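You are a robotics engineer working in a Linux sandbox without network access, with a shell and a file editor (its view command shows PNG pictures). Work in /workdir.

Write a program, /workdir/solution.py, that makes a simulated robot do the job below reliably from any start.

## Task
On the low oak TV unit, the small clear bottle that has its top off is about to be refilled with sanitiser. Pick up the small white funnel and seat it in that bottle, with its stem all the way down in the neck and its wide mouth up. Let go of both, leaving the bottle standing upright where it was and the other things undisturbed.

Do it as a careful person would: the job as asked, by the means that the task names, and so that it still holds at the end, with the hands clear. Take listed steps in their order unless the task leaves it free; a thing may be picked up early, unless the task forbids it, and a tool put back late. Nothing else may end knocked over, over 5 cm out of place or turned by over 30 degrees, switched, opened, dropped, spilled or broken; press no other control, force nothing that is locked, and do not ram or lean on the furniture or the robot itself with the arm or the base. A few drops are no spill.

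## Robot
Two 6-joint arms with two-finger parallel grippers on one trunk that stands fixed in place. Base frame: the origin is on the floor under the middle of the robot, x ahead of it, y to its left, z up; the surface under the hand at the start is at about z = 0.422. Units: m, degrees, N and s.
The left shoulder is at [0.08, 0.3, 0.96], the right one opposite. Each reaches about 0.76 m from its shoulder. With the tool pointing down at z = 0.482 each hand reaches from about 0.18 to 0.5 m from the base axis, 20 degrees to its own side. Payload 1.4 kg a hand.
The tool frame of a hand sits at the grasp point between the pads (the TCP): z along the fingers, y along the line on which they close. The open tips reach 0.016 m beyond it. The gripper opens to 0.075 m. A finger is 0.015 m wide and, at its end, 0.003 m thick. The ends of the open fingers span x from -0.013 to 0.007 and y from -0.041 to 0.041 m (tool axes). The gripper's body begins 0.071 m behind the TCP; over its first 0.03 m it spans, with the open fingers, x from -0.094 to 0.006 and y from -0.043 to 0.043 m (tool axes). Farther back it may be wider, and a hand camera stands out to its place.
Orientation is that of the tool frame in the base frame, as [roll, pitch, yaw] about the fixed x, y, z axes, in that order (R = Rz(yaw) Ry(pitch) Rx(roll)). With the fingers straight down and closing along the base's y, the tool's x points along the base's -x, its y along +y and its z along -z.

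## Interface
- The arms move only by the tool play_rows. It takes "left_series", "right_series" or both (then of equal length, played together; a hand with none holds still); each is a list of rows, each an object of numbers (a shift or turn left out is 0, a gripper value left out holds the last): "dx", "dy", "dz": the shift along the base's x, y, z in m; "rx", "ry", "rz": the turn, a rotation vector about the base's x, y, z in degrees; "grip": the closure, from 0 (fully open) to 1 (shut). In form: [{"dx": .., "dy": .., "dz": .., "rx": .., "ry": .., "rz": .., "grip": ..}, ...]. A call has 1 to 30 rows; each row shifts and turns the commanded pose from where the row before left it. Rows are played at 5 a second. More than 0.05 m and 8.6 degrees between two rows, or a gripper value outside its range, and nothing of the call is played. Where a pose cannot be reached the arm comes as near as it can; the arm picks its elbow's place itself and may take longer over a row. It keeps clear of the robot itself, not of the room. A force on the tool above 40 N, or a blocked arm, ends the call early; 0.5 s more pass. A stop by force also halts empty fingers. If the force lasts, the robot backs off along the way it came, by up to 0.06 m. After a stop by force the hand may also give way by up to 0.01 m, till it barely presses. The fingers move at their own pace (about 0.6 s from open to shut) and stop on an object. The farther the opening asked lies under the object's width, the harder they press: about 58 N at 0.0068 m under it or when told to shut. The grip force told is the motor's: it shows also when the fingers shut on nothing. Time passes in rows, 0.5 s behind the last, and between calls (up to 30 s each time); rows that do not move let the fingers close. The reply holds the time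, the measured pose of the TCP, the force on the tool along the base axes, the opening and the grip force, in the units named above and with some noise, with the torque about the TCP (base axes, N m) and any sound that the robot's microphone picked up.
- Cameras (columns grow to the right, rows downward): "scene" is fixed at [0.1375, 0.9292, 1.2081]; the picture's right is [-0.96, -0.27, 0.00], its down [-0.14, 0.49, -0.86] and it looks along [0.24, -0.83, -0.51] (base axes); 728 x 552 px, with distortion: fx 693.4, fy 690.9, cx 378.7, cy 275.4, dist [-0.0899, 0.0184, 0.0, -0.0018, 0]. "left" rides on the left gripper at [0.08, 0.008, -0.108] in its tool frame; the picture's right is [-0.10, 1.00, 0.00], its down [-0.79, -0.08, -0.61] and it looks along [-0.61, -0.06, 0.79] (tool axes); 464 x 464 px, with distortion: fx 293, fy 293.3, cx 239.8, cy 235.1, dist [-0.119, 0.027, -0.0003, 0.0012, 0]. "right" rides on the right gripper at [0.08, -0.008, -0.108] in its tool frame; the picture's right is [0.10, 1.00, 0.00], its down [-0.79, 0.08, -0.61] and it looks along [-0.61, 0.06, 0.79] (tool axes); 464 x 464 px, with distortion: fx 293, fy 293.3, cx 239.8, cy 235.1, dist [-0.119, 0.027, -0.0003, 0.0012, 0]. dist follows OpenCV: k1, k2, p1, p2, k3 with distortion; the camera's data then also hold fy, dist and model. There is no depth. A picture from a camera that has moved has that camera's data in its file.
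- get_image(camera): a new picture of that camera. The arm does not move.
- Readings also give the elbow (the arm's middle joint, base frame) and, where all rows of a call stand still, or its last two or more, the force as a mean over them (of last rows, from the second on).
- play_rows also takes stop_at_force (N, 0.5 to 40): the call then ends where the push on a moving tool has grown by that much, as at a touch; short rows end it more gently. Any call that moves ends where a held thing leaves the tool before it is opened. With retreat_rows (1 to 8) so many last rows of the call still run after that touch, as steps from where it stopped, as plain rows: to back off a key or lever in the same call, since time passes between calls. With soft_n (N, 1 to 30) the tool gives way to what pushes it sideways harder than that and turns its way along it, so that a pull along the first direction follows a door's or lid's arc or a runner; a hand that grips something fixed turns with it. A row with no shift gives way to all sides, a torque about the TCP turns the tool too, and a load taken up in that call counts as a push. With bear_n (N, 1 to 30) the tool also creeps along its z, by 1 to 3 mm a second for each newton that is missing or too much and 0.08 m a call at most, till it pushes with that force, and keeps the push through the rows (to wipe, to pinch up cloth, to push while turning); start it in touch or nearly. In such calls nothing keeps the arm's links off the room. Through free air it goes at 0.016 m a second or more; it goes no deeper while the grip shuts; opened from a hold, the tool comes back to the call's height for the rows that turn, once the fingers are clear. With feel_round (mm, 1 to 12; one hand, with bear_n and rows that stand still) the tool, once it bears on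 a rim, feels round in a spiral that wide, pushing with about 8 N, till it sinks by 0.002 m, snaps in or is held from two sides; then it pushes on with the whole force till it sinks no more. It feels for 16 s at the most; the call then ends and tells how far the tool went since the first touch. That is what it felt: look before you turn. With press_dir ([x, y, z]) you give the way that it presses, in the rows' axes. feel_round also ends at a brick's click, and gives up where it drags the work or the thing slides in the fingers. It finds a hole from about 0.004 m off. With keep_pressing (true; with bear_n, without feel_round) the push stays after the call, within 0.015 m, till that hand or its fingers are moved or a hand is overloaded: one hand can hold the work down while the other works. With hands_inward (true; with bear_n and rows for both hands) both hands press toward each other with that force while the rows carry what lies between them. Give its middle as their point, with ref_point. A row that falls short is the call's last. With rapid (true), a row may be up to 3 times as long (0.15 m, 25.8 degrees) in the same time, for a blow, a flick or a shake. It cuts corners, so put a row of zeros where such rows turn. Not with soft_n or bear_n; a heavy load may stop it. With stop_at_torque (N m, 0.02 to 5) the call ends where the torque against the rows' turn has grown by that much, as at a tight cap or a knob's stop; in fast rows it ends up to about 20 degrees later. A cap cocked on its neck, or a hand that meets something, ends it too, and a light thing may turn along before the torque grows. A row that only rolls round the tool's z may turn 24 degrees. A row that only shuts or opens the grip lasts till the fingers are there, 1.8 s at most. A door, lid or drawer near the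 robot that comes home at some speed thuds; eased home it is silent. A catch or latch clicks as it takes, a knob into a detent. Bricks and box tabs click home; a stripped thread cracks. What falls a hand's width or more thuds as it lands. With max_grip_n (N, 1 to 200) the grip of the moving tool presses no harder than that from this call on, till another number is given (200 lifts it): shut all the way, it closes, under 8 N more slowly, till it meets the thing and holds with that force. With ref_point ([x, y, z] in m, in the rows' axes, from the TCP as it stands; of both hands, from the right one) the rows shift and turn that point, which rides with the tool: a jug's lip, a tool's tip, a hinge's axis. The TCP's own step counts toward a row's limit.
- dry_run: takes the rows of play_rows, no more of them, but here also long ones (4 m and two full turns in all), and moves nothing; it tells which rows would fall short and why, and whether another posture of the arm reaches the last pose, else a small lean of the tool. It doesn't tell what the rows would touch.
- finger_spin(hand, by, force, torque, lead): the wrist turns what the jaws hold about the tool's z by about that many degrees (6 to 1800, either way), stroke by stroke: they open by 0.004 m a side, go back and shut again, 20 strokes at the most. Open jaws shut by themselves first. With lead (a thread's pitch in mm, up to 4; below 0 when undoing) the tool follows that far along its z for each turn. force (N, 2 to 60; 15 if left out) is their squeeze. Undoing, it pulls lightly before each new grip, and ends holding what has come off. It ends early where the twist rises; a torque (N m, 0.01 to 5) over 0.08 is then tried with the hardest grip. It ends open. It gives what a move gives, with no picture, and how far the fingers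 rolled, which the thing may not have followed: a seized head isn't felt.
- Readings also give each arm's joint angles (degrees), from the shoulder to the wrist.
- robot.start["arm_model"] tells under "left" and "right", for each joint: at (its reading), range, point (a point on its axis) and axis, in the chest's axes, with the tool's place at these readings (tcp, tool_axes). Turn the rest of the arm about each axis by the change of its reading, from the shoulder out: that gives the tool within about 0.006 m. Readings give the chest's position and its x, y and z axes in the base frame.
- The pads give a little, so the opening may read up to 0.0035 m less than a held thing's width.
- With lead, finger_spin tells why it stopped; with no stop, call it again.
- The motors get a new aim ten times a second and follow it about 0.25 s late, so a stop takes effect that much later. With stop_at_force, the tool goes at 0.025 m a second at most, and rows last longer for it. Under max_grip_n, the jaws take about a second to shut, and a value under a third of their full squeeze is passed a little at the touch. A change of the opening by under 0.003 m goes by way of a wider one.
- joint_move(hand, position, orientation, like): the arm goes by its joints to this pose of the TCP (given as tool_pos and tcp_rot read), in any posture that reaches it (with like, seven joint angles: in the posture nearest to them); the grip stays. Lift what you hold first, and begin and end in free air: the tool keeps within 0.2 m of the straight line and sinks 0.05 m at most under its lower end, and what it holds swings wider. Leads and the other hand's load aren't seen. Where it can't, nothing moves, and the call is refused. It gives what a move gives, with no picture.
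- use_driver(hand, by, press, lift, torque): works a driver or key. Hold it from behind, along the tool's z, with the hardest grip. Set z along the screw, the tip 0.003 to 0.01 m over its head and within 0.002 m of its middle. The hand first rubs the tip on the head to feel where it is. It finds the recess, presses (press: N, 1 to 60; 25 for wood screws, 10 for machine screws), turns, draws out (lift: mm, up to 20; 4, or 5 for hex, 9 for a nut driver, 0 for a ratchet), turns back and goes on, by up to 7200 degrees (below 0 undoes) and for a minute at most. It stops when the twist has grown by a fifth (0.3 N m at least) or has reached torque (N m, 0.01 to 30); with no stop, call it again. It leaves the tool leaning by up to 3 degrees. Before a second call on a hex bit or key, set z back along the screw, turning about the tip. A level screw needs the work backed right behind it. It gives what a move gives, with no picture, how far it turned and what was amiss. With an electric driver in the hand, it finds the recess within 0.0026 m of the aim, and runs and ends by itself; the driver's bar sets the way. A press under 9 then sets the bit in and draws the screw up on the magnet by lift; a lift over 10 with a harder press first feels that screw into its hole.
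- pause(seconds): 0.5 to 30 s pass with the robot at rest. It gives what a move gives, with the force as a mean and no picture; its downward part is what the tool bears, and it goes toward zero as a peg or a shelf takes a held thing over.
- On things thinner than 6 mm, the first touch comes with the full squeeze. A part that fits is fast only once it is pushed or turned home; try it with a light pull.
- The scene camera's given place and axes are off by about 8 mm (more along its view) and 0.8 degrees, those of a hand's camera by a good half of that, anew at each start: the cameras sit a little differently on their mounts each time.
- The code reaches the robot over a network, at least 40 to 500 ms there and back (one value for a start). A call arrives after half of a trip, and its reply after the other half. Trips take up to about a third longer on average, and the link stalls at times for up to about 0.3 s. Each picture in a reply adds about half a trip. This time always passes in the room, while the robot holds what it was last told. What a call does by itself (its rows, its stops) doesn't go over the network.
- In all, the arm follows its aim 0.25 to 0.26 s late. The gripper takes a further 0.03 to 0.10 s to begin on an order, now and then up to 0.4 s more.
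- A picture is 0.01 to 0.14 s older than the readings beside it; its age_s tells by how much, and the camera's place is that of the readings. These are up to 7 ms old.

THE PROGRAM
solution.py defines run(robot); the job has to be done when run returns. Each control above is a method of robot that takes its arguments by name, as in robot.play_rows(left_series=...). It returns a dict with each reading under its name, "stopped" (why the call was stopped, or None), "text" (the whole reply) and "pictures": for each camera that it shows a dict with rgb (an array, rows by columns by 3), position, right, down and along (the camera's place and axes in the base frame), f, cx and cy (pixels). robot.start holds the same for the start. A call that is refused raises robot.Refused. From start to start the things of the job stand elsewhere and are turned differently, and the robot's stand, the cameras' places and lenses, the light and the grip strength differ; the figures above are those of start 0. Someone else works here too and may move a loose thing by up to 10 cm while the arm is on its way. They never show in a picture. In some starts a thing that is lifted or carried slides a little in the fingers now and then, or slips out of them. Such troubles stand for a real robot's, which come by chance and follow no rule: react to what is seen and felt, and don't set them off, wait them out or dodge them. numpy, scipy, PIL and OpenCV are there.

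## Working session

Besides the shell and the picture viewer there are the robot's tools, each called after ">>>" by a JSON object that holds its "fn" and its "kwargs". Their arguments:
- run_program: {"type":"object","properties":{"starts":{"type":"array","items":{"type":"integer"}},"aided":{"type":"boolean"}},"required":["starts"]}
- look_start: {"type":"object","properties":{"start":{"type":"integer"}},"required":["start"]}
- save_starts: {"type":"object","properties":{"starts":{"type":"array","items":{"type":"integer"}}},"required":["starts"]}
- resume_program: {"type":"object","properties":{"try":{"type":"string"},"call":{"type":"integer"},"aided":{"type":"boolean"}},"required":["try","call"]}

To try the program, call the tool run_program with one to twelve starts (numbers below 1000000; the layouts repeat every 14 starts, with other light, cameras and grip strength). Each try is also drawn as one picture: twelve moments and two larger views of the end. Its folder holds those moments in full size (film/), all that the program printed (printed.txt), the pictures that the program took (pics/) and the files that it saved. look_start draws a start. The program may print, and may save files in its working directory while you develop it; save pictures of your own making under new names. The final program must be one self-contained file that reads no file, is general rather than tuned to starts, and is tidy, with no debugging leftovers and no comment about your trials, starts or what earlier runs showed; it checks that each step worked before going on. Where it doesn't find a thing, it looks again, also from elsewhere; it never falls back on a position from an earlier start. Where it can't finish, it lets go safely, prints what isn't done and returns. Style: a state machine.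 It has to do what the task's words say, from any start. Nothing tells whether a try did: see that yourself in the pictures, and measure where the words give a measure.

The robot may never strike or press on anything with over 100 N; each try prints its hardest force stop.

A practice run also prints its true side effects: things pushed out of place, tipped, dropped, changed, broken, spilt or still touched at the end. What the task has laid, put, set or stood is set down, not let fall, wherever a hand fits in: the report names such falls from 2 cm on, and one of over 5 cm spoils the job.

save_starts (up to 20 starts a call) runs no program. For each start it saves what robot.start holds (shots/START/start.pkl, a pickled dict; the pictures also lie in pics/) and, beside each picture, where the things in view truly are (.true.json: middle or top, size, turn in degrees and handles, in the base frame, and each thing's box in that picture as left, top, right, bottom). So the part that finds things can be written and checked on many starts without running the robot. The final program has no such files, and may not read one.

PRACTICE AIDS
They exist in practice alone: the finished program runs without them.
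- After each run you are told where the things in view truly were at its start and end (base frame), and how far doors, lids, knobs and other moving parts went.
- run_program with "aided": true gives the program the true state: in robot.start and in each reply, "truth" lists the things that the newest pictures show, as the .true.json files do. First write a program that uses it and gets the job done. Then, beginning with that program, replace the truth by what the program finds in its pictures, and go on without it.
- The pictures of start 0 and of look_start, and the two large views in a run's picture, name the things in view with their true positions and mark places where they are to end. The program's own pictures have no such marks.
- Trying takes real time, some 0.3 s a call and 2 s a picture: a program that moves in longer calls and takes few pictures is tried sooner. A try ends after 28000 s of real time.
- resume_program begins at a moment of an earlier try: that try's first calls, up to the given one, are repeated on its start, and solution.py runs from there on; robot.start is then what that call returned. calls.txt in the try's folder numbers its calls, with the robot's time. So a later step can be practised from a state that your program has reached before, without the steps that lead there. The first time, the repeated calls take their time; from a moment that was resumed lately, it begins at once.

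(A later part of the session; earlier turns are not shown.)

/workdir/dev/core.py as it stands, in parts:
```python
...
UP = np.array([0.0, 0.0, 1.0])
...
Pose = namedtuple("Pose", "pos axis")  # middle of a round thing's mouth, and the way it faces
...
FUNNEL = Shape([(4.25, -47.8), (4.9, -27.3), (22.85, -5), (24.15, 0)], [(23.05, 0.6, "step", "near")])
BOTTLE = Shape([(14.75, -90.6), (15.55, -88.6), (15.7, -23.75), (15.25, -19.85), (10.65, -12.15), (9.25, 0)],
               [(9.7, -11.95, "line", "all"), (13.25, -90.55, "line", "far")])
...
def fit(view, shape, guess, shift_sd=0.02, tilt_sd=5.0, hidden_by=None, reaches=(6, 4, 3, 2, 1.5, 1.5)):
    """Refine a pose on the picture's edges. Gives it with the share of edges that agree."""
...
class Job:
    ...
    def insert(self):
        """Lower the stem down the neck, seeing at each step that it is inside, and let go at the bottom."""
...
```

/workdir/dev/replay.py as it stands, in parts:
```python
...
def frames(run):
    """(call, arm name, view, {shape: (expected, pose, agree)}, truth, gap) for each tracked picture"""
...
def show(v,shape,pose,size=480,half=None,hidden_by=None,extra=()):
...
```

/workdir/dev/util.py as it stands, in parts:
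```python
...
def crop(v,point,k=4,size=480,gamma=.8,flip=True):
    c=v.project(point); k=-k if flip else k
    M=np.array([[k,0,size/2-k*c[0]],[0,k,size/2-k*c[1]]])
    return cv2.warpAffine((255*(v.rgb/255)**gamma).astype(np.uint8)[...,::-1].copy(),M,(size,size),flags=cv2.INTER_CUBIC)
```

```bash
cd /workdir; cat dev/hook.py dev/build.py dev/util.py dev/replay.py dev/sum.sh dev/keep.sh; cat runs/009_start11/trace.txt | cut -c1-220 | head -120
```

```text
import pickle as _pk, time as _tm, traceback as _tb
_LOG = []; _TR = open("trace.txt", "w") if __name__ != "core" else None
_LAST = {}; _COUNT = {}; _MAX_SURVEYS = 7
def _f(v, k=1000): return "[" + " ".join("%.1f" % (x * k) for x in v) + "]"
def _p(p):
    if not p: return "None"
    if p.axis[2] > .9: return _f(p.pos) + _f(np.degrees(p.axis[:2]), 1)
    return _f(p.pos) + "<yaw %.0f tilt %.0f>" % (np.degrees(np.arctan2(p.axis[1], p.axis[0])), np.degrees(np.arccos(p.axis[2])))
def _say(*a):
    print(*a, file=_TR, flush=True)
def _truth():
    out = ""
    for t in _LAST.get("truth", []):
        if t["name"] == "small funnel": out += " TF%s t%s" % ([round(c * 1000) for c in t["centre"]], t["tilt"])
        if t["name"] == "small white-topped spray bottle": out += " TB%s t%s" % ([round(c * 1000) for c in t["centre"][:2]], t["tilt"])
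    return out
def trace(tag, **k):
    n = len(_LOG)
    if tag == "state":
        a = k["job"].arm
        _COUNT[k["name"]] = _COUNT.get(k["name"], 0) + 1
        if _COUNT.get("survey", 0) > _MAX_SURVEYS or _COUNT.get("align", 0) > 6: raise RuntimeError("dev abort")
        _say("== %s call %d t=%.0f %s %s gap %.1f held %s" % (k["name"], n, _LAST.get("clock", 0), a.name, _f(a.pos), a.gap * 1000, _p(k["job"].held)))
    elif tag in ("find_near", "track"):
        _say("  #%d %s %s %.2f %s d%s" % (n, tag, "F" if k["shape"] is FUNNEL else "B", k["agree"], _p(k["pose"]), _f(k["pose"].pos - k["expected"].pos) if k["pose"] else ""), _truth())
        _FITS.append((n, tag, "F" if k["shape"] is FUNNEL else "B", k["view"].pos, k["view"].axes, k["pose"] and tuple(k["pose"]), k["agree"], tuple(k["expected"]), np.packbits(k["view"].free > .5)))
    elif tag == "room":
        r = k["room"]
        _FITS.append((n, "room", "R", [(v.pos, v.axes, np.packbits(v.free > .5)) for v in k["views"]], None, None, 0, None))
        _say("  room F", _p(r.funnel), "B", _p(r.bottle), [_f(p.top) for p in r.posts], r.wall and (round(np.degrees(np.arctan2(r.wall[0][1], r.wall[0][0]))), round(r.wall[1], 3)), _truth())
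    elif tag == "plan":
        l = k["leg"]
        _say("  plan", l and (l.arm.name, "A" if l.grip.opening > .03 else "B" if l.grip.seats else "C", _f(l.grip.hold.pos), _f(l.grip.hold.axis, 100), round(np.degrees(np.arctan2(-l.grip.hold.axis[0], -l.grip.hold.axis[2]))), _p(l.target)))
    else:
        _say("  " + tag, *["%s %s" % (a, _p(b) if isinstance(b, Pose) else _f(b) if isinstance(b, np.ndarray) else b) for a, b in k.items()])
_FITS = []
class _Spy:
    def __init__(self, robot): self._r = robot; self.start = robot.start; self.Refused = robot.Refused
    def __getattr__(self, name):
        def call(**k):
            r = getattr(self._r, name)(**k)
            _LAST.update({a: r[a] for a in ("truth", "clock") if a in r})
            _LOG.append((name, k, _slim(r)))
            return r
        return call
def _slim(r):
    r = dict(r)
    r["pictures"] = {c: {a: b for a, b in p.items() if a != "rgb"} for c, p in (r.get("pictures") or {}).items()}
    return r
_run = run
def run(robot):
    t0 = _tm.process_time()
    try:
        _run(_Spy(robot))
    except Exception:
        _say(_tb.format_exc()); print(_tb.format_exc()[-60:])
    finally:
        _say("cpu %.0f" % (_tm.process_time() - t0))
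        _pk.dump(dict(start=_slim(robot.start), log=_LOG, fits=_FITS), open("log.pkl", "wb"))
import glob,sys
src=''.join(open(f).read() for f in sorted(glob.glob('/workdir/src/*.py')))
open('/workdir/dev/core.py','w').write(src)
if len(sys.argv)>1:
    open('/workdir/solution.py','w').write(src+''.join('\n\n'+open(f).read() for f in sys.argv[1:] if f!='final'))
import sys,pickle,json,time;sys.path.insert(0,'/workdir/dev')
from core import *
from mont import mont
np.set_printoptions(precision=1,suppress=True,linewidth=220)
FN,BN='small funnel','small white-topped spray bottle'
def load(s):
    d=pickle.load(open(f'/workdir/shots/{s}/start.pkl','rb'));T={}
    for c in('scene','left','right'):
        for t in json.load(open(f'/workdir/shots/{s}/pics/000_{c}.true.json'))['things']:T[t['name']]=t
    return d,T
def draw(view,items,size=450,half=None,flip=False,gamma=.7):
    UV=[]
    for shape,pose in items:
        P,N,K=shape.edges(pose,view.pos,.0025);UV.append((view.project(P),K))
    a=np.vstack([u for u,k in UV]);c=(a.min(0)+a.max(0))/2
    half=half or np.abs(a-c).max()*1.25;k=size/2/half*(-1 if flip else 1)
    M=np.array([[k,0,size/2-k*c[0]],[0,k,size/2-k*c[1]]])
    im=cv2.warpAffine((255*(view.rgb/255)**gamma).astype(np.uint8)[...,::-1].copy(),M,(size,size),flags=cv2.INTER_CUBIC)
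    for uv,K in UV:
        for u,kk in zip((uv-c)*k+size/2,K): cv2.circle(im,tuple(int(x*16) for x in u),16,(0,255,0) if kk=='outline' else (0,0,255),-1,cv2.LINE_AA,4)
    return im
import glob,os
def runlog(run):
    return pickle.load(open(f'/workdir/runs/{run}/log.pkl','rb'))
def picture(run,n,L=None):
    L=L or runlog(run); name,k,r=L['log'][n-1]; c=k['camera']; p=dict(r['pictures'][c])
    fs=glob.glob(f'/workdir/data/{run}/*.png') or glob.glob(f'/workdir/runs/{run}/pics/*.png')
    fs=sorted(fs,key=lambda f:int(os.path.basename(f).split('_')[0]))
    total=sum(x[0]=='get_image' for x in L['log']); i=sum(x[0]=='get_image' for x in L['log'][:n-1])
    f=fs[len(fs)-total+i]; assert f.endswith(c+'.png'),f
    p['rgb']=cv2.imread(f)[...,::-1].copy()
    return p,{t['name']:t for t in r.get('truth',[])}
def fitview(run,n,L=None):
    L=L or runlog(run); p,T=picture(run,n,L); v=View(p); fs=[f for f in L['fits'] if f[0]==n]
    if fs: v.pos,v.axes=fs[-1][3],fs[-1][4]
    return v,{f[2]:Pose(*f[5]) for f in fs if f[5]},T
def crop(v,point,k=4,size=480,gamma=.8,flip=True):
    c=v.project(point); k=-k if flip else k
    M=np.array([[k,0,size/2-k*c[0]],[0,k,size/2-k*c[1]]])
    return cv2.warpAffine((255*(v.rgb/255)**gamma).astype(np.uint8)[...,::-1].copy(),M,(size,size),flags=cv2.INTER_CUBIC)
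from util import *
import core
core.trace=lambda *a,**k:None
class Fake: pass
def frames(run):
    """(call, arm name, view, {shape: (expected, pose, agree)}, truth, gap) for each tracked picture"""
    cache=f'/tmp/frames_{run}.pkl'
    L=runlog(run)
    if os.path.exists(cache): rows=pickle.load(open(cache,'rb'))
    else:
        r=Fake(); r.start=dict(L['start']); r.start['pictures']={c:dict(p,rgb=np.zeros((8,8,3),np.uint8)) for c,p in L['start']['pictures'].items()}
        arms={n:Arm(r,n) for n in('left','right')}; rows=[]
        for n,(name,k,rep) in enumerate(L['log'],1):
            if name=='play_rows':
                arms['left' if 'left_series' in k else 'right'].read(rep)
            elif k['camera']!='scene':
                a=arms[k['camera']]; p,T=picture(run,n,L); r.get_image=lambda camera:{'pictures':{camera:p}}
                v=a.look(); fs=[f for f in L['fits'] if f[0]==n and f[1] in('track','find_near')]
                if fs: rows.append((n,a.name,np.packbits(v.free>.5),fs,a.gap))
        pickle.dump(rows,open(cache,'wb'))
    for n,name,free,fs,gap in rows:
        p,T=picture(run,n,L); v=View(p); v.free=np.unpackbits(free).reshape(v.free.shape).astype(np.float32); v.pos,v.axes=fs[0][3],fs[0][4]
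        yield n,name,v,{f[2]:(Pose(*f[7]),f[5] and Pose(*f[5]),f[6]) for f in fs},T,gap
def show(v,shape,pose,size=480,half=None,hidden_by=None,extra=()):
    P,O,K=shape.edges(pose,v.pos,.0012); keep=v.shows(P)
    if hidden_by is not None: keep&=~FUNNEL.covers(hidden_by,v.pos,P,margin=.0015)
    off=np.arange(-2,2.01,.5); st,sc=strengths(v,P,O,K,off); m,h=peaks(st,off,1.5); ok=(np.abs(m)<.8)&(h>3)
    uv=v.project(P); c=(uv.min(0)+uv.max(0))/2; half=half or np.abs(uv-c).max()*1.2; k=-size/2/half
    M=np.array([[k,0,size/2-k*c[0]],[0,k,size/2-k*c[1]]])
    im=cv2.warpAffine(v.rgb.astype(np.uint8)[...,::-1].copy(),M,(size,size),flags=cv2.INTER_CUBIC)
    for u,o,kk in zip((uv-c)*k+size/2,ok,keep): cv2.circle(im,tuple(int(x*16) for x in u),20,(255,0,0) if not kk else (0,255,0) if o else (0,0,255),-1,cv2.LINE_AA,4)
    return im
#!/bin/bash
# one line of states per try
bash /workdir/dev/keep.sh
for d in /workdir/runs/$1_start*; do echo -n "$(basename $d): "; grep -E "^==|^  plan|Error|stopped|cpu" $d/trace.txt | sed -E "s/^== ([a-z_]+) call ([0-9]+).*/\1/; s/^  plan \('(.)[a-z]*', '(.)', '[^']*', '[^']*', (-?[0-9]+), '\[[^ ]* [^ ]* (...).*/(\1\2\3>\4)/; s/^  plan None/(none)/" | tr '\n' ' '; grep "^==" $d/trace.txt | tail -1 | grep -o "t=[0-9]*"; done
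#!/bin/bash
for d in /workdir/runs/*_start*; do b=$(basename $d); if [ -d $d/pics ] && [ ! -d /workdir/data/$b ]; then mkdir -p /workdir/data/$b; cp -l $d/pics/* /workdir/data/$b/ 2>/dev/null || cp $d/pics/* /workdir/data/$b/; fi; done
== survey call 0 t=0 left [379.4 108.1 763.5] gap 74.8 held None
  follow move [-69.4 221.9 36.5] miss [0.8 -0.5 0.9] jm [-0.2 -0.3 0.1 -0.2 0.2 -0.3] lag [0.3 -0.4 0.2 -0.2 -0.0 0.6]
  follow move [-142.1 -75.5 -30.1] miss [1.3 -0.4 0.8] jm [-0.1 -0.4 0.1 -0.3 -0.0 -0.2] lag [-0.0 -0.4 0.2 -0.2 0.2 -0.1]
  follow move [109.5 -229.5 -20.8] miss [-0.5 0.9 -1.0] jm [0.2 0.1 0.1 0.0 -0.2 -0.0] lag [-0.3 0.6 -0.4 0.4 0.3 -0.3]
  follow move [-109.6 229.4 21.1] miss [-0.4 0.9 1.1] jm [0.1 -0.3 0.1 0.2 0.2 0.2] lag [0.2 -0.3 0.2 -0.5 0.0 0.3]
  follow move [78.4 200.2 -20.6] miss [0.2 0.4 -1.8] jm [0.0 0.6 -0.5 0.3 0.0 -0.1] lag [0.1 0.1 0.2 0.1 -0.2 0.4]
  follow move [-80.4 -200.3 22.1] miss [0.5 1.2 0.3] jm [0.3 -0.2 0.1 -0.2 -0.1 0.3] lag [-0.4 -0.4 0.1 -0.1 -0.1 -0.5]
  room F [430.4 32.4 469.5][0.0 0.0] B [629.2 -124.4 513.0][0.0 0.0] ['[564.7 4.0 546.0]', '[625.5 60.8 546.0]', '[415.0 -155.1 622.0]', '[415.0 -155.1 672.0]'] (-44, np.float64(0.588))  TF[426, 28, 445] t0 TB[626, -129]
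== choose call 11 t=22 left [309.6 330.9 801.1] gap 74.8 held None
  cost total 9.8 rest 0.0
  plan ('right', 'A', '[-3.2 0.0 2.6]', '[-71.9 0.0 -69.5]', 46, '[629.2 -124.4 538.5][0.0 0.0]')
  follow move [0.4 -0.9 -1.1] miss [-0.4 0.2 -0.5] jm [0.1 0.0 0.1 -0.1 -0.0 -0.0] lag [-0.1 0.7 -0.3 -0.3 -0.2 -0.3]
== approach call 12 t=53 right [280.5 -298.8 800.3] gap 74.8 held None
  follow move [116.9 313.7 -253.0] miss [-2.9 -1.6 -0.1] jm [0.1 -0.4 0.4 0.7 0.0 0.4] lag [-0.0 0.7 -0.4 -0.9 -0.2 -0.0]
  #14 find_near F 0.95 [427.1 31.9 462.8][-1.0 -1.9] d[-3.3 -0.5 -6.7]  TF[426, 28, 445] t0 TB[626, -129] t0
== reach call 14 t=59 right [394.2 13.1 546.8] gap 74.8 held None
  cost total 8.6 rest 0.0
  plan ('right', 'A', '[-3.2 0.0 2.6]', '[-71.9 0.0 -69.5]', 46, '[624.5 -127.7 538.5][0.0 0.0]')
  follow move [-1.5 -1.5 0.4] miss [0.2 -1.8 -0.5] jm [-0.1 0.0 0.1 0.0 -0.1 -0.1] lag [-0.1 0.6 -0.4 -0.6 0.3 -0.1]
  follow move [-1.1 0.3 -7.5] miss [0.1 -1.0 -0.1] jm [-0.2 -0.1 0.1 0.0 0.2 -0.1] lag [0.2 0.6 -0.4 0.3 -0.4 0.4]
  #18 track F 0.93 [426.3 28.4 460.7][0.4 -0.0] d[0.7 -0.7 -1.0]  TF[426, 28, 445] t0 TB[626, -129] t0
  follow move [13.7 7.2 -32.1] miss [1.4 1.2 1.6] jm [0.0 -0.1 -0.0 -0.2 -0.0 -0.3] lag [-0.3 0.8 -0.4 0.5 0.2 -0.1]
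  #20 track F 0.91 [426.3 29.9 461.1][-0.4 -0.4] d[-0.6 1.5 0.2]  TF[426, 28, 445] t0 TB[626, -129] t0
  follow move [6.1 4.5 -27.8] miss [0.6 0.5 2.2] jm [0.0 -0.4 0.3 0.1 -0.1 0.0] lag [-0.3 1.2 -0.7 0.3 0.3 -0.2]
  #22 track F 0.82 [425.8 30.2 460.9][-0.5 -0.2] d[-0.3 0.7 0.0]  TF[426, 28, 445] t0 TB[626, -129] t0
  follow move [8.6 5.4 -21.0] miss [0.4 0.6 0.3] jm [-0.0 -0.1 -0.2 0.3 0.1 0.2] lag [-0.2 1.0 -0.4 -0.0 0.2 -0.4]
  #24 track F 0.60 [426.8 31.9 460.3][-2.0 -0.9] d[1.2 1.7 -0.5]  TF[426, 28, 445] t0 TB[626, -129] t0
== grip call 24 t=73 right [421.8 28.3 460.2] gap 60.5 held None
  grip miss [-1.1 0.8 1.7]
  shut gap 0.0459
  follow move [-0.0 -0.0 20.0] miss [-1.0 -1.0 -2.0] jm [-0.0 0.4 -0.0 -0.5 0.1 -0.0] lag [-0.1 -0.8 0.2 -0.1 0.0 -0.1]
  #28 track F 0.77 [424.5 28.4 479.3][-0.3 0.8] d[-0.9 -0.9 2.9]  TF[423, 25, 463] t3 TB[626, -129] t0
== carry call 28 t=79 right [420.4 25.7 476.5] gap 45.1 held [-5.4 0.4 1.3]<yaw 179 tilt 136>
  follow move [169.6 -141.2 138.1] miss [-2.4 -0.8 -2.7] jm [-0.0 0.2 0.1 0.2 0.2 0.0] lag [-0.2 0.9 -0.6 -0.6 -0.5 0.4]
  #31 track F 0.84 [592.8 -117.7 613.7][0.2 -0.3] d[0.8 -0.6 -0.1]  TF[590, -120, 597] t2 TB[626, -129] t0
  #31 find_near B 0.58 [620.5 -127.5 493.2][0.8 1.0] d[-4.0 0.2 -19.8]  TF[590, -120, 597] t2 TB[626, -129] t0
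== align call 31 t=88 right [587.3 -115.8 611.1] gap 45.1 held [-6.1 0.2 2.1]<yaw 179 tilt 136>
  follow move [29.3 -7.8 -42.8] miss [0.1 1.8 1.1] jm [0.1 -0.2 0.2 -0.0 0.1 0.2] lag [-0.4 1.1 -0.7 0.1 0.2 -0.5]
  #33 track F 0.90 [621.8 -123.7 571.6][-0.1 -0.1] d[-0.1 0.1 0.0]  TF[619, -127, 555] t1 TB[626, -129] t0
  #33 track B 0.67 [617.9 -123.0 496.8][-6.8 1.8] d[-4.2 2.5 3.3]  TF[619, -127, 555] t1 TB[626, -129] t0
  neck depth -27.3 miss [4.0 -0.5 27.3]
  follow move [-6.6 1.4 -14.2] miss [-0.8 -1.9 -1.9] jm [-0.2 0.2 -0.2 0.5 0.3 0.1] lag [0.2 0.9 0.4 -1.0 -0.6 -0.5]
  #35 track F 0.93 [612.5 -123.2 555.8][-6.1 2.0] d[-1.1 0.5 0.0]  TF[614, -131, 540] t8 TB[626, -129] t0
  #35 track B 0.48 [614.4 -119.7 496.7][-8.8 1.5] d[-3.6 3.3 -0.1]  TF[614, -131, 540] t8 TB[626, -129] t0
  neck depth -11.5 miss [-0.4 -1.9 11.8]
== recover call 35 t=93 right [608.6 -121.9 552.4] gap 45.1 held [-5.2 0.3 1.0]<yaw 179 tilt 136>
  follow move [0.0 -0.0 35.0] miss [-0.6 -1.9 -2.1] jm [-0.1 0.3 0.3 -0.8 -0.2 -0.3] lag [0.2 -0.9 0.1 0.2 -0.2 -0.1]
  follow move [-24.0 8.8 54.3] miss [1.5 0.2 -0.8] jm [-0.1 0.3 -0.5 -0.0 0.0 0.2] lag [0.2 -1.2 0.6 0.1 -0.5 0.2]
== choose call 38 t=100 right [585.8 -115.2 639.1] gap 45.1 held [-5.2 0.3 1.0]<yaw 179 tilt 136>
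  cost total 19.6 rest 19.2
  plan ('right', 'A', '[-5.2 0.3 1.0]', '[-69.2 1.2 -72.2]', 44, '[428.3 27.2 469.5][0.0 0.0]')
== carry call 38 t=100 right [585.8 -115.2 639.1] gap 45.1 held [-5.2 0.3 1.0]<yaw 179 tilt 136>
  follow move [-190.5 127.5 -93.6] miss [-0.9 1.6 0.1] jm [0.2 0.1 0.1 -0.4 -0.0 -0.0] lag [-0.0 0.9 -0.7 -0.4 0.2 -0.5]
  #40 track F 0.86 [398.0 15.6 550.9][-3.0 7.8] d[-0.0 0.1 3.1]  TF[399, 9, 535] t9 TB[626, -129] t0
== set_down call 40 t=111 right [394.0 13.6 544.8] gap 44.9 held [-7.4 0.4 -1.2]<yaw 167 tilt 135>
  follow move [30.0 12.4 -60.8] miss [1.9 1.0 0.6] jm [-0.1 0.1 -0.3 -0.2 0.0 -0.1] lag [-0.2 0.7 -0.4 0.4 0.2 0.4]
  #42 track F 0.80 [430.6 28.9 489.8][-0.5 0.4] d[0.8 1.0 -0.1]  TF[429, 24, 475] t3 TB[626, -129] t0
  follow move [-2.4 -1.6 -19.7] miss [0.4 0.5 0.1] jm [0.1 0.0 -0.2 0.0 -0.3 0.1] lag [-0.3 0.8 -0.3 0.2 0.5 0.2]
  #44 track F 0.74 [427.0 26.1 469.2][-1.4 -1.2] d[-1.5 -1.2 -0.3]  TF[427, 22, 455] t3 TB[626, -129] t0
  follow move [1.2 1.0 -10.0] miss [1.6 2.2 1.3] jm [-0.0 0.0 -0.3 -0.0 0.1 0.2] lag [-0.2 0.8 -0.1 0.3 0.2 0.1]
  #46 track F 0.68 [426.1 27.5 461.1][3.4 2.2] d[-3.3 -1.7 1.3]  TF[429, 24, 446] t1 TB[626, -129] t0
  follow move [-7.5 -6.8 19.5] miss [1.0 0.6 2.5] jm [-0.1 -0.5 0.4 0.0 0.2 -0.0] lag [0.0 -0.6 0.1 -0.6 -0.1 0.1]
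  follow move [-18.9 -12.3 55.6] miss [0.1 -0.7 -0.5] jm [-0.1 0.1 -0.0 -0.0 0.2 -0.3] lag [0.3 -0.8 0.2 -0.5 -0.6 0.5]
== survey call 50 t=130 right [400.4 8.6 532.3] gap 74.6 held None
  follow move [-120.4 -308.6 267.7] miss [1.7 0.5 0.4] jm [0.2 -0.0 -0.1 -0.2 -0.1 0.1] lag [-0.4 -0.8 0.4 0.4 0.4 -0.5]
  follow move [0.4 -0.2 0.5] miss [-0.2 -0.5 -0.3] jm [-0.1 0.2 -0.2 0.2 -0.0 -0.2] lag [-0.1 0.3 -0.2 0.2 0.1 0.1]
  follow move [78.1 198.9 -19.9] miss [-2.2 -0.9 -2.7] jm [0.1 0.4 0.1 0.1 -0.1 0.0] lag [0.1 0.3 -0.3 0.3 -0.4 0.3]
  follow move [-78.0 -198.9 22.7] miss [2.5 -1.4 1.6] jm [-0.1 -0.4 -0.1 -0.2 -0.5 -0.1] lag [-0.2 -0.4 0.4 -0.4 0.0 -0.4]
  follow move [110.4 -229.2 -19.6] miss [0.9 0.5 0.4] jm [0.2 0.3 -0.5 0.5 -0.3 0.1] lag [-0.4 0.4 0.3 -0.2 0.1 -0.4]
  follow move [-110.9 229.7 19.8] miss [1.2 0.1 0.9] jm [-0.1 -0.1 -0.2 0.1 0.1 0.0] lag [0.3 -0.3 0.3 -0.4 -0.0 0.4]
  room F [427.2 22.7 469.5][0.0 0.0] B [621.0 -126.6 513.0][0.0 0.0] ['[556.7 -2.2 546.0]', '[617.5 54.6 546.0]', '[406.2 -156.4 622.0]', '[406.2 -156.4 672.0]'] (-44, np.float64(0.588))  TF[429, 24, 445] t0 TB[626, -129
== choose call 61 t=152 right [282.5 -301.4 801.6] gap 74.6 held None
  cost total 8.1 rest 0.0
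  plan ('right', 'A', '[-3.2 0.0 2.6]', '[-71.9 0.0 -69.5]', 46, '[621.0 -126.6 538.5][0.0 0.0]')
== approach call 61 t=152 right [282.5 -301.4 801.6] gap 74.6 held None
  follow move [109.6 311.4 -254.3] miss [-2.4 1.1 0.3] jm [0.3 -0.2 0.2 0.3 0.0 0.4] lag [-0.1 0.7 -0.4 -0.7 -0.2 -0.1]
  #63 find_near F 0.94 [429.8 25.0 462.3][-0.1 -0.3] d[2.6 2.3 -7.2]  TF[429, 24, 445] t0 TB[626, -129] t0
== reach call 63 t=185 right [389.3 11.1 547.3] gap 74.6 held None
  cost total 8.7 rest 0.0
  plan ('right', 'A', '[-3.2 0.0 2.6]', '[-71.9 0.0 -69.5]', 46, '[623.5 -124.7 538.5][0.0 0.0]')
  follow move [5.3 0.8 -0.0] miss [1.1 2.9 1.5] jm [0.1 -0.2 -0.5 0.8 0.2 0.1] lag [-0.3 0.9 0.1 -1.3 0.2 -0.5]
  follow move [-0.8 -2.6 -8.1] miss [-0.7 0.2 -1.1] jm [0.1 0.2 -0.1 -0.1 -0.0 0.0] lag [-0.3 0.6 0.0 -0.9 -0.1 -0.5]
  #67 track F 0.91 [430.5 23.3 462.1][-0.0 0.0] d[0.8 -1.4 -0.1]  TF[429, 24, 445] t0 TB[626, -129] t0
  follow move [14.8 3.2 -30.7] miss [-1.2 0.2 -1.2] jm [0.1 0.2 -0.0 -0.2 0.1 0.0] lag [-0.3 0.4 0.0 0.5 0.3 -0.5]
  #69 track F 0.89 [429.7 24.7 461.8][-0.3 -0.3] d[-0.9 1.4 -0.3]  TF[429, 24, 445] t0 TB[626, -129] t0
  follow move [9.0 4.2 -25.3] miss [-0.6 0.7 -0.2] jm [0.1 -0.1 -0.3 0.8 -0.0 0.2] lag [-0.4 0.6 0.3 -0.4 0.3 -0.6]
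  #71 track F 0.76 [428.2 25.0 462.1][-0.2 -0.1] d[-1.2 0.6 0.5]  TF[429, 24, 445] t0 TB[626, -129] t0
  follow move [9.8 3.7 -18.2] miss [0.3 1.1 0.2] jm [0.1 0.1 -0.2 -0.1 -0.0 -0.1] lag [-0.3 0.5 0.2 0.1 0.3 -0.4]
  #73 track F 0.66 [430.8 27.2 461.2][-0.1 -0.3] d[2.7 2.2 -0.8]  TF[429, 24, 445] t0 TB[626, -129] t0
== grip call 73 t=199 right [424.2 24.6 460.8] gap 60.6 held None
  grip miss [-1.9 0.1 2.2]
  shut gap 0.0444
  follow move [-0.0 -0.0 20.0] miss [0.0 -0.3 -1.0] jm [-0.0 0.3 -0.1 -0.4 0.1 -0.1] lag [-0.1 -0.8 0.4 -0.5 -0.2 -0.1]
  #77 track F 0.91 [431.7 26.7 480.0][-0.9 0.6] d[1.3 0.8 0.8]  TF[429, 22, 464] t0 TB[626, -129] t0
== carry call 77 t=205 right [423.9 23.3 478.8] gap 44.4 held [-6.8 0.4 5.3]<yaw 179 tilt 135>
  follow move [161.9 -131.5 137.1] miss [-1.2 1.1 -0.1] jm [0.1 -0.2 0.5 -0.4 0.2 -0.0] lag [-0.3 0.7 -0.5 -0.4 -0.4 0.4]
  #79 track F 0.88 [591.5 -110.2 616.3][2.3 3.8] d[-0.4 -0.1 -0.2]  TF[587, -113, 599] t4 TB[626, -129] t0
  #79 find_near B 0.61 [622.3 -128.9 497.0][-3.2 2.8] d[-1.2 -4.2 -16.0]  TF[587, -113, 599] t4 TB[626, -129] t0
== align call 79 t=212 right [584.1 -106.9 615.3] gap 45.0 held [-6.4 0.1 5.2]<yaw 173 tilt 134>
  follow move [24.2 -12.7 -44.8] miss [1.2 0.9 2.3] jm [0.1 -0.3 0.1 -0.2 -0.1 -0.1] lag [-0.3 0.9 -0.4 -0.3 0.3 -0.4]
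  #81 track F 0.93 [616.5 -122.0 573.3][0.1 0.1] d[0.1 -0.1 0.1]  TF[614, -126, 558] t3 TB[626, -129] t0
  #81 track B 0.56 [612.5 -119.8 495.9][-7.9 2.5] d[-3.2 3.2 1.8]  TF[614, -126, 558] t3 TB[626, -129] t0
  neck depth -29.9 miss [3.9 -2.3 29.9]
  follow move [-7.2 3.2 -17.3] miss [-1.3 1.2 -2.0] jm [0.1 0.2 -0.2 0.2 0.2 0.1] lag [0.1 0.5 0.6 -0.5 -0.4 -0.5]
  #83 track F 0.96 [606.3 -116.9 554.1][-7.5 2.6] d[-1.0 0.6 -0.1]  TF[609, -125, 540] t11 TB[626, -129] t0
  #83 track B 0.47 [607.7 -116.1 494.9][-11.2 2.7] d[-4.8 3.7 -1.0]  TF[609, -125, 540] t11 TB[626, -129] t0
  neck depth -10.7 miss [-0.0 0.8 11.1]
== recover call 83 t=218 right [600.0 -114.0 551.8] gap 45.0 held [-5.8 0.1 4.3]<yaw 172 tilt 134>
  follow move [0.0 -0.0 35.0] miss [-2.0 -2.0 -4.0] jm [-0.1 0.5 0.0 -0.2 -0.0 -0.2] lag [0.2 -1.2 0.5 -0.0 -0.3 -0.2]
  follow move [-25.8 8.8 53.4] miss [-0.6 0.2 -2.3] jm [0.1 0.4 -0.3 0.0 -0.1 -0.1] lag [0.0 -1.4 0.8 0.1 -0.2 0.4]
== choose call 86 t=224 right [571.8 -107.1 634.7] gap 45.0 held [-5.8 0.1 4.3]<yaw 172 tilt 134>
  cost total 18.4 rest 17.8
  plan ('right', 'A', '[-5.8 0.1 4.3]', '[-71.7 9.9 -69.0]', 46, '[430.6 27.4 469.5][0.0 0.0]')
== carry call 86 t=224 right [571.8 -107.1 634.7] gap 45.0 held [-5.8 0.1 4.3]<yaw 172 tilt 134>
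  follow move [-179.5 121.2 -88.3] miss [-0.9 2.3 -0.1] jm [0.3 0.1 -0.2 0.1 0.1 -0.3] lag [-0.2 0.6 -0.2 -0.6 0.2 -0.1]
  #89 track F 0.96 [399.3 18.6 546.4][-0.3 -0.3] d[1.6 0.5 -0.4]  TF[397, 16, 532] t4 TB[626, -129] t0
== set_down call 89 t=237 right [390.9 16.3 545.6] gap 45.0 held [-6.7 0.1 5.7]<yaw 173 tilt 134>
  follow move [31.4 8.7 -55.2] miss [0.2 1.7 -0.5] jm [0.1 0.4 -0.3 -0.8 0.2 -0.0] lag [-0.3 0.2 0.0 0.8 0.2 -0.4]
  #91 track F 0.90 [428.6 28.1 490.4][0.4 0.1] d[-2.0 -0.5 0.5]  TF[429, 25, 476] t4 TB[626, -129] t0
  follow move [2.0 -0.8 -19.3] miss [0.6 0.3 0.7] jm [-0.1 -0.3 -0.1 0.9 0.1 0.2] lag [-0.2 0.7 -0.0 -0.4 0.1 -0.6]
```

```bash
cd /workdir; tail -30 runs/009_start11/trace.txt | cut -c1-250; cat > /tmp/v1.py <<'E'
import sys; sys.path.insert(0,'/workdir/dev')
from replay import *
run=sys.argv[1]; want=[int(a) for a in sys.argv[2:]]
ims=[]
for n,name,v,fs,T,gap in frames(run):
    if n in want:
        F=fs.get('F',(None,None))[1]
        ims.append(cv2.resize(v.rgb.astype(np.uint8)[::-1,::-1,::-1].copy(),(480,480)))
        if 'B' in fs and fs['B'][1]: ims.append(show(v,BOTTLE,fs['B'][1],hidden_by=F))
        elif F: ims.append(show(v,FUNNEL,F))
cv2.imwrite('/tmp/o.png',np.vstack([np.hstack(ims[i::2]) for i in (0,1)]))
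E
python3 /tmp/v1.py 009_start11 31 33 35
```

```text
  follow move [79.7 199.8 -19.8] miss [-3.1 -2.2 -2.3] jm [-0.0 -0.0 0.8 -0.3 -0.0 0.1] lag [0.1 0.6 -0.8 0.7 -0.3 0.3]
  follow move [-77.4 -198.0 22.7] miss [3.5 -0.3 0.7] jm [-0.1 -0.2 -0.1 -0.4 -0.0 -0.2] lag [-0.1 -0.6 0.5 -0.4 -0.3 -0.4]
  follow move [111.0 -231.1 -19.8] miss [-2.9 -1.2 0.5] jm [-0.2 -0.4 0.6 -0.1 -0.2 -0.3] lag [-0.0 0.9 -0.6 0.2 0.1 -0.0]
  follow move [-107.2 231.4 19.5] miss [0.7 0.0 -1.1] jm [0.1 0.1 0.2 -0.5 -0.2 0.1] lag [-0.0 -0.4 0.0 0.1 0.2 0.3]
  room F [413.8 8.1 469.5][0.0 0.0] B None ['[597.1 31.6 546.0]', '[544.9 -14.5 546.0]', '[388.4 -174.4 622.0]', '[388.4 -174.4 672.0]', '[656.7 80.2 546.0]', '[569.0 2.5 546.0]'] (-43, np.float64(0.592))  TF[430, 22, 445] t0 TB[626, -129] t0
== choose call 110 t=278 right [283.5 -300.3 800.7] gap 75.0 held None
  plan None
== survey call 110 t=278 right [283.5 -300.3 800.7] gap 75.0 held None
Traceback (most recent call last):
  File "solution.py", line 1329, in run
    _run(_Spy(robot))
    ~~~~^^^^^^^^^^^^^
  File "solution.py", line 1273, in run
    Job(robot).run()
    ~~~~~~~~~~~~~~^^
  File "solution.py", line 975, in run
    state = state() if count < MOST_STATES else self.give_up()
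            ~~~~~^^
  File "solution.py", line 1073, in survey
    self.travel(arm, *lookout(arm, number))
    ~~~~~~~~~~~^^^^^^^^^^^^^^^^^^^^^^^^^^^^
  File "solution.py", line 993, in travel
    gap = self.room.clearance(*arm.balls(across, OPEN_GAP, self.held)).min() if self.room else height - 0.78
          ~~~~~~~~~~~~~~~~~~~^^^^^^^^^^^^^^^^^^^^^^^^^^^^^^^^^^^^^^^^^
  File "solution.py", line 729, in clearance
    for top, radius in self.posts + [Post(self.bottle.pos, 0.016)] * bool(spare_bottle and self.bottle):
                                          ^^^^^^^^^^^^^^^
AttributeError: 'NoneType' object has no attribute 'pos'

cpu 109
```

View /tmp/o.png

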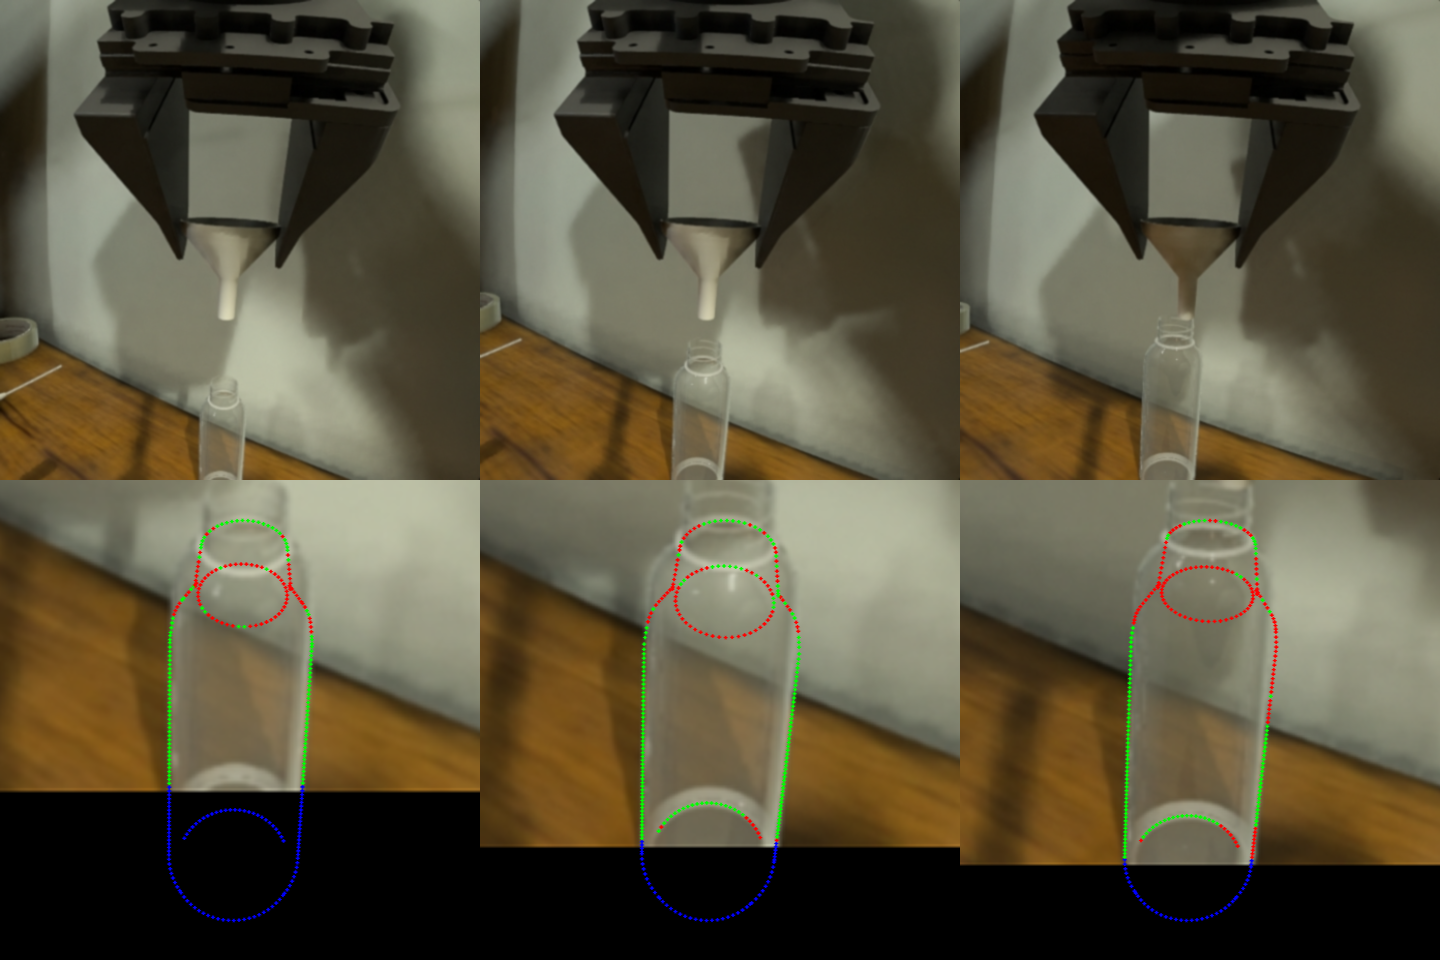

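```bash
cd /workdir; cat > /tmp/v2.py <<'E'
import sys; sys.path.insert(0,'/workdir/dev')
from replay import *
run=sys.argv[1]; want=[int(a) for a in sys.argv[2:]]
ims=[]
for n,name,v,fs,T,gap in frames(run):
    if n in want:
        F=fs.get('F',(None,None))[1]; B=fs['B'][1] or fs['B'][0]
        res=[]
        for dz in np.arange(-.008,.021,.004):
            g=Pose(B.pos+B.axis*dz,UP)
            p,a=fit(v,BOTTLE,g,.008,5,F); res.append((a,p)); print(n,round(dz*1000),round(a,2),p.pos*1000,np.degrees(p.axis[:2]))
        a,p=max(res,key=lambda r:r[0])
        ims.append(crop(v,p.pos,k=7,gamma=1)); ims.append(show(v,BOTTLE,p,hidden_by=F))
cv2.imwrite('/tmp/o.png',np.vstack([np.hstack(ims[i::2]) for i in (0,1)]))
E
python3 /tmp/v2.py 009_start11 31 33 35; grep -vE "follow" runs/009_start6/trace.txt | cut -c1-170 | sed -n 14,90p
```

```text
31 -8 0.58 [ 611.6 -125.   486.6] [-11.2   4.5]
31 -4 0.59 [ 620.9 -127.6  492.9] [1.3 0.8]
31 0 0.59 [ 620.9 -127.6  492.9] [1.4 0.8]
31 4 0.58 [ 620.7 -127.5  493. ] [1.1 0.9]
31 8 0.81 [ 622.8 -127.9  504.6] [2.6 0.4]
31 12 0.74 [ 620.7 -127.3  506.4] [0.4 1.1]
31 16 0.74 [ 620.7 -127.3  506.4] [0.4 1.1]
31 20 0.51 [ 628.3 -128.5  508.7] [6.  0.1]
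33 -8 0.5 [ 624.7 -125.   487.4] [ 0.7 -0.4]
33 -4 0.67 [ 617.9 -123.   496.8] [-6.8  1.8]
33 0 0.56 [ 622.9 -124.4  494.6] [-1.4  0.3]
33 4 0.58 [ 624.3 -124.8  495.5] [ 0.3 -0.2]
33 8 0.7 [ 621.7 -124.   502.3] [-2.2  0.7]
33 12 0.78 [ 626.2 -125.2  505.7] [ 2.1 -0.6]
33 16 0.78 [ 626.2 -125.2  505.7] [ 2.1 -0.6]
33 20 0.67 [ 623.6 -124.5  507.6] [-0.4  0.1]
35 -8 0.49 [ 623.5 -121.3  487.7] [-0.2 -0.1]
35 -4 0.44 [ 625.3 -121.7  487.7] [ 1.7 -0.4]
35 0 0.53 [ 623.9 -121.5  492.9] [ 0.4 -0.3]
35 4 0.52 [ 624.4 -121.6  494.2] [ 1.  -0.4]
35 8 0.53 [ 632.3 -122.9  498.5] [ 7.5 -1.4]
35 12 0.85 [ 626.1 -122.1  505. ] [ 2.2 -0.8]
35 16 0.84 [ 626.1 -122.1  505. ] [ 2.2 -0.8]
35 20 0.6 [ 629.8 -122.5  509.3] [ 4.9 -1. ]
  #23 track F 0.92 [474.0 61.9 463.6][-0.8 -0.1] d[-1.5 1.1 0.7]  TF[473, 64, 445] t0 TB[414, -107] t0
== grip call 23 t=67 left [472.0 63.0 463.6] gap 60.9 held None
  grip miss [1.6 0.1 -1.2]
  shut gap 0.0463
  #27 track F 0.85 [473.1 60.5 481.9][0.0 -0.3] d[1.8 -1.5 1.8]  TF[471, 64, 463] t0 TB[414, -107] t0
== carry call 27 t=73 left [469.4 63.1 480.1] gap 46.3 held [-4.5 -0.3 1.6]<yaw -178 tilt 139>
  #29 track F 0.74 [415.4 -79.5 618.1][0.5 0.2] d[0.5 0.6 -0.1]  TF[416, -74, 598] t1 TB[414, -107] t0
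  #29 find_near B 0.88 [411.8 -109.5 509.4][0.7 -0.6] d[2.1 1.2 -3.6]  TF[416, -74, 598] t1 TB[414, -107] t0
== align call 29 t=79 left [415.8 -75.7 616.4] gap 46.6 held [-4.0 0.1 1.3]<yaw -179 tilt 139>
  #31 track F 0.71 [412.7 -110.9 587.8][-0.4 -0.2] d[-0.5 -1.0 -0.3]  TF[414, -103, 568] t1 TB[414, -107] t0
  #31 track B 0.87 [413.4 -111.7 510.1][-0.2 -0.5] d[0.3 -1.1 0.3]  TF[414, -103, 568] t1 TB[414, -107] t0
  neck depth -30.3 miss [-0.4 0.9 30.3]
  #33 track F 0.77 [412.3 -110.9 571.8][0.3 -0.5] d[0.1 -0.0 0.0]  TF[413, -103, 552] t1 TB[414, -107] t0
  #33 track B 0.88 [413.1 -112.0 510.3][-0.1 -0.2] d[-0.3 -0.2 0.2]  TF[413, -103, 552] t1 TB[414, -107] t0
  neck depth -14.0 miss [-1.0 1.5 14.0]
  #36 track F 0.78 [413.4 -112.2 564.8][0.4 -0.9] d[-0.0 0.2 0.1]  TF[414, -105, 544] t2 TB[414, -107] t0
  #36 track B 0.88 [412.9 -111.6 510.8][-0.2 -0.2] d[-0.1 0.4 0.5]  TF[414, -105, 544] t2 TB[414, -107] t0
  neck depth -6.6 miss [0.1 0.1 6.6]
  #41 track F 0.79 [413.0 -111.4 559.3][0.2 -1.5] d[-0.1 0.3 0.1]  TF[414, -104, 539] t2 TB[414, -107] t0
  #41 track B 0.90 [413.2 -111.7 510.8][-0.2 -0.2] d[0.3 -0.2 -0.0]  TF[414, -104, 539] t2 TB[414, -107] t0
  neck depth -1.0 miss [-0.4 1.5 1.1]
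  #44 track F 0.80 [413.3 -112.1 559.1][0.0 -1.3] d[-0.0 -0.0 -0.0]  TF[414, -105, 539] t2 TB[414, -107] t0
  #44 track B 0.89 [413.2 -111.5 510.6][-0.2 -0.2] d[-0.0 0.2 -0.1]  TF[414, -105, 539] t2 TB[414, -107] t0
  neck depth -1.0 miss [0.1 0.5 1.0]
== insert call 44 t=100 left [414.2 -107.7 557.7] gap 46.6 held [-4.3 -0.3 1.8]<yaw -178 tilt 139>
  #46 track F 0.73 [415.7 -116.0 557.4][-0.5 -1.8] d[0.0 0.0 0.1]  TF[417, -108, 537] t3 TB[416, -109] t4
  #46 track B 0.92 [417.5 -116.3 510.5][2.7 -2.9] d[4.3 -4.8 -0.1]  TF[417, -108, 537] t3 TB[416, -109] t4
  neck depth 0.6 miss [-1.3 1.8 0.0]
== recover call 46 t=103 left [416.6 -111.7 555.9] gap 46.6 held [-4.4 -0.3 1.7]<yaw -178 tilt 138>
== choose call 49 t=111 left [418.6 -90.9 642.3] gap 46.6 held [-4.4 -0.3 1.7]<yaw -178 tilt 138>
  cost total 3.5 rest 0.0
  plan ('left', 'A', '[-4.4 -0.3 1.7]', '[-67.1 -2.1 -74.2]', 42, '[418.7 -117.6 536.0][2.7 -2.9]')
== carry call 49 t=111 left [418.6 -90.9 642.3] gap 46.6 held [-4.4 -0.3 1.7]<yaw -178 tilt 138>
  #51 track F 0.79 [419.2 -87.3 613.4][2.8 -3.4] d[-0.0 0.4 0.1]  TF[416, -82, 593] t5 TB[414, -107] t0
  #51 find_near B 0.94 [415.7 -108.9 510.4][-0.1 -0.0] d[-1.8 7.4 -0.2]  TF[416, -82, 593] t5 TB[414, -107] t0
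== align call 51 t=112 left [419.4 -83.3 611.9] gap 46.6 held [-4.1 -0.3 1.4]<yaw -178 tilt 138>
  #53 track F 0.85 [414.8 -107.5 585.7][0.4 -0.5] d[0.1 -0.3 -0.1]  TF[415, -100, 566] t1 TB[414, -107] t0
  #53 track B 0.91 [413.7 -112.4 509.7][-0.1 -0.7] d[-1.8 -3.4 -0.7]  TF[415, -100, 566] t1 TB[414, -107] t0
  neck depth -28.5 miss [0.8 5.3 28.5]
  #55 track F 0.84 [411.5 -111.3 570.7][-0.1 -0.6] d[-0.1 -0.0 0.0]  TF[412, -104, 550] t1 TB[414, -107] t0
  #55 track B 0.93 [413.6 -112.3 510.3][-0.1 -0.1] d[-0.1 0.0 0.6]  TF[412, -104, 550] t1 TB[414, -107] t0
  neck depth -12.9 miss [-2.0 1.5 12.9]
  #61 track F 0.84 [414.2 -111.0 565.1][0.2 -0.7] d[-0.0 0.0 0.0]  TF[413, -105, 545] t1 TB[414, -107] t0
  #61 track B 0.95 [415.5 -110.7 510.2][-0.1 -0.1] d[1.9 1.6 -0.1]  TF[413, -105, 545] t1 TB[414, -107] t0
  neck depth -7.4 miss [-1.4 0.3 7.4]
  #68 track F 0.82 [414.9 -109.2 558.6][0.6 -1.3] d[0.1 -0.1 -0.0]  TF[414, -103, 539] t2 TB[414, -107] t0
  #68 track B 0.96 [415.1 -110.9 510.1][-0.1 -0.2] d[-0.4 -0.1 -0.1]  TF[414, -103, 539] t2 TB[414, -107] t0
  neck depth -1.0 miss [-0.7 2.7 1.0]
  #70 track F 0.81 [415.9 -109.9 559.3][0.3 -1.1] d[-0.0 0.0 0.0]  TF[415, -104, 539] t2 TB[414, -107] t0
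  #70 track B 0.94 [415.2 -110.6 510.4][-0.1 -0.1] d[0.1 0.3 0.3]  TF[415, -104, 539] t2 TB[414, -107] t0
  neck depth -1.3 miss [0.4 1.6 1.4]
== insert call 70 t=134 left [416.1 -105.5 557.7] gap 46.6 held [-4.4 -0.3 1.7]<yaw -178 tilt 138>
  #72 track F 0.82 [418.3 -114.9 556.6][-0.3 -1.2] d[0.0 0.0 0.0]  TF[419, -108, 537] t2 TB[414, -107] t1
  #72 track B 0.91 [412.9 -111.4 510.0][-0.5 0.2] d[-2.3 -0.8 -0.4]  TF[419, -108, 537] t2 TB[414, -107] t1
  neck depth 0.9 miss [5.6 -2.6 0.0]
== recover call 72 t=136 left [418.5 -110.6 554.9] gap 46.6 held [-4.4 -0.3 1.7]<yaw -178 tilt 137>
== choose call 75 t=143 left [419.8 -90.3 646.1] gap 46.6 held [-4.4 -0.3 1.7]<yaw -178 tilt 137>
  cost total 1.5 rest 0.0
  plan ('left', 'A', '[-4.4 -0.3 1.7]', '[-68.0 -2.2 -73.3]', 43, '[412.7 -111.3 535.5][-0.5 0.2]')
== carry call 75 t=143 left [419.8 -90.3 646.1] gap 46.6 held [-4.4 -0.3 1.7]<yaw -178 tilt 137>
  #77 track F 0.69 [413.8 -77.1 612.2][0.0 0.4] d[0.2 -0.1 0.1]  TF[412, -72, 593] t1 TB[414, -107] t0
  #77 find_near B 0.92 [415.4 -109.3 509.7][0.0 -0.0] d[2.5 2.1 -0.3]  TF[412, -72, 593] t1 TB[414, -107] t0
== align call 77 t=145 left [414.3 -72.7 610.3] gap 46.6 held [-4.5 -0.0 1.6]<yaw -178 tilt 138>
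  #79 track F 0.75 [415.8 -109.1 586.5][-0.3 -0.1] d[-0.2 -0.4 -0.1]  TF[416, -102, 566] t1 TB[414, -107] t0
  #79 track B 0.88 [413.6 -112.3 509.8][-0.1 -0.5] d[-1.8 -3.0 0.1]  TF[416, -102, 566] t1 TB[414, -107] t0
  neck depth -29.2 miss [2.4 3.3 29.2]
  #81 track F 0.71 [412.7 -111.9 570.8][-0.2 -0.9] d[0.1 0.2 0.1]  TF[413, -104, 551] t2 TB[414, -107] t0
  #81 track B 0.91 [413.7 -112.3 510.1][-0.1 -0.1] d[0.0 0.1 0.3]  TF[413, -104, 551] t2 TB[414, -107] t0
  neck depth -13.2 miss [-0.8 1.1 13.2]
  #84 track F 0.71 [413.5 -113.8 564.6][-0.1 -0.7] d[-0.0 0.0 -0.0]  TF[414, -106, 545] t1 TB[414, -107] t0
  #84 track B 0.90 [413.6 -112.1 510.1][-0.1 -0.2] d[-0.0 0.2 0.0]  TF[414, -106, 545] t1 TB[414, -107] t0
  neck depth -7.0 miss [-0.0 -1.1 7.0]
  #87 track F 0.73 [412.4 -117.8 558.9][-2.9 -18.0] d[-0.8 -4.4 -1.2]  TF[414, -105, 540] t2 TB[414, -107] t0
  #87 track B 0.90 [413.5 -112.2 510.3][-0.1 -0.2] d[-0.1 -0.1 0.2]  TF[414, -105, 540] t2 TB[414, -107] t0
  neck depth -1.1 miss [1.4 9.3 3.6]
== recover call 87 t=160 left [413.8 -108.8 558.4] gap 46.6 held [-7.2 -0.4 5.7]<yaw -177 tilt 120>
== choose call 90 t=167 left [415.9 -87.3 648.6] gap 46.6 held [-7.2 -0.4 5.7]<yaw -177 tilt 120>
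```

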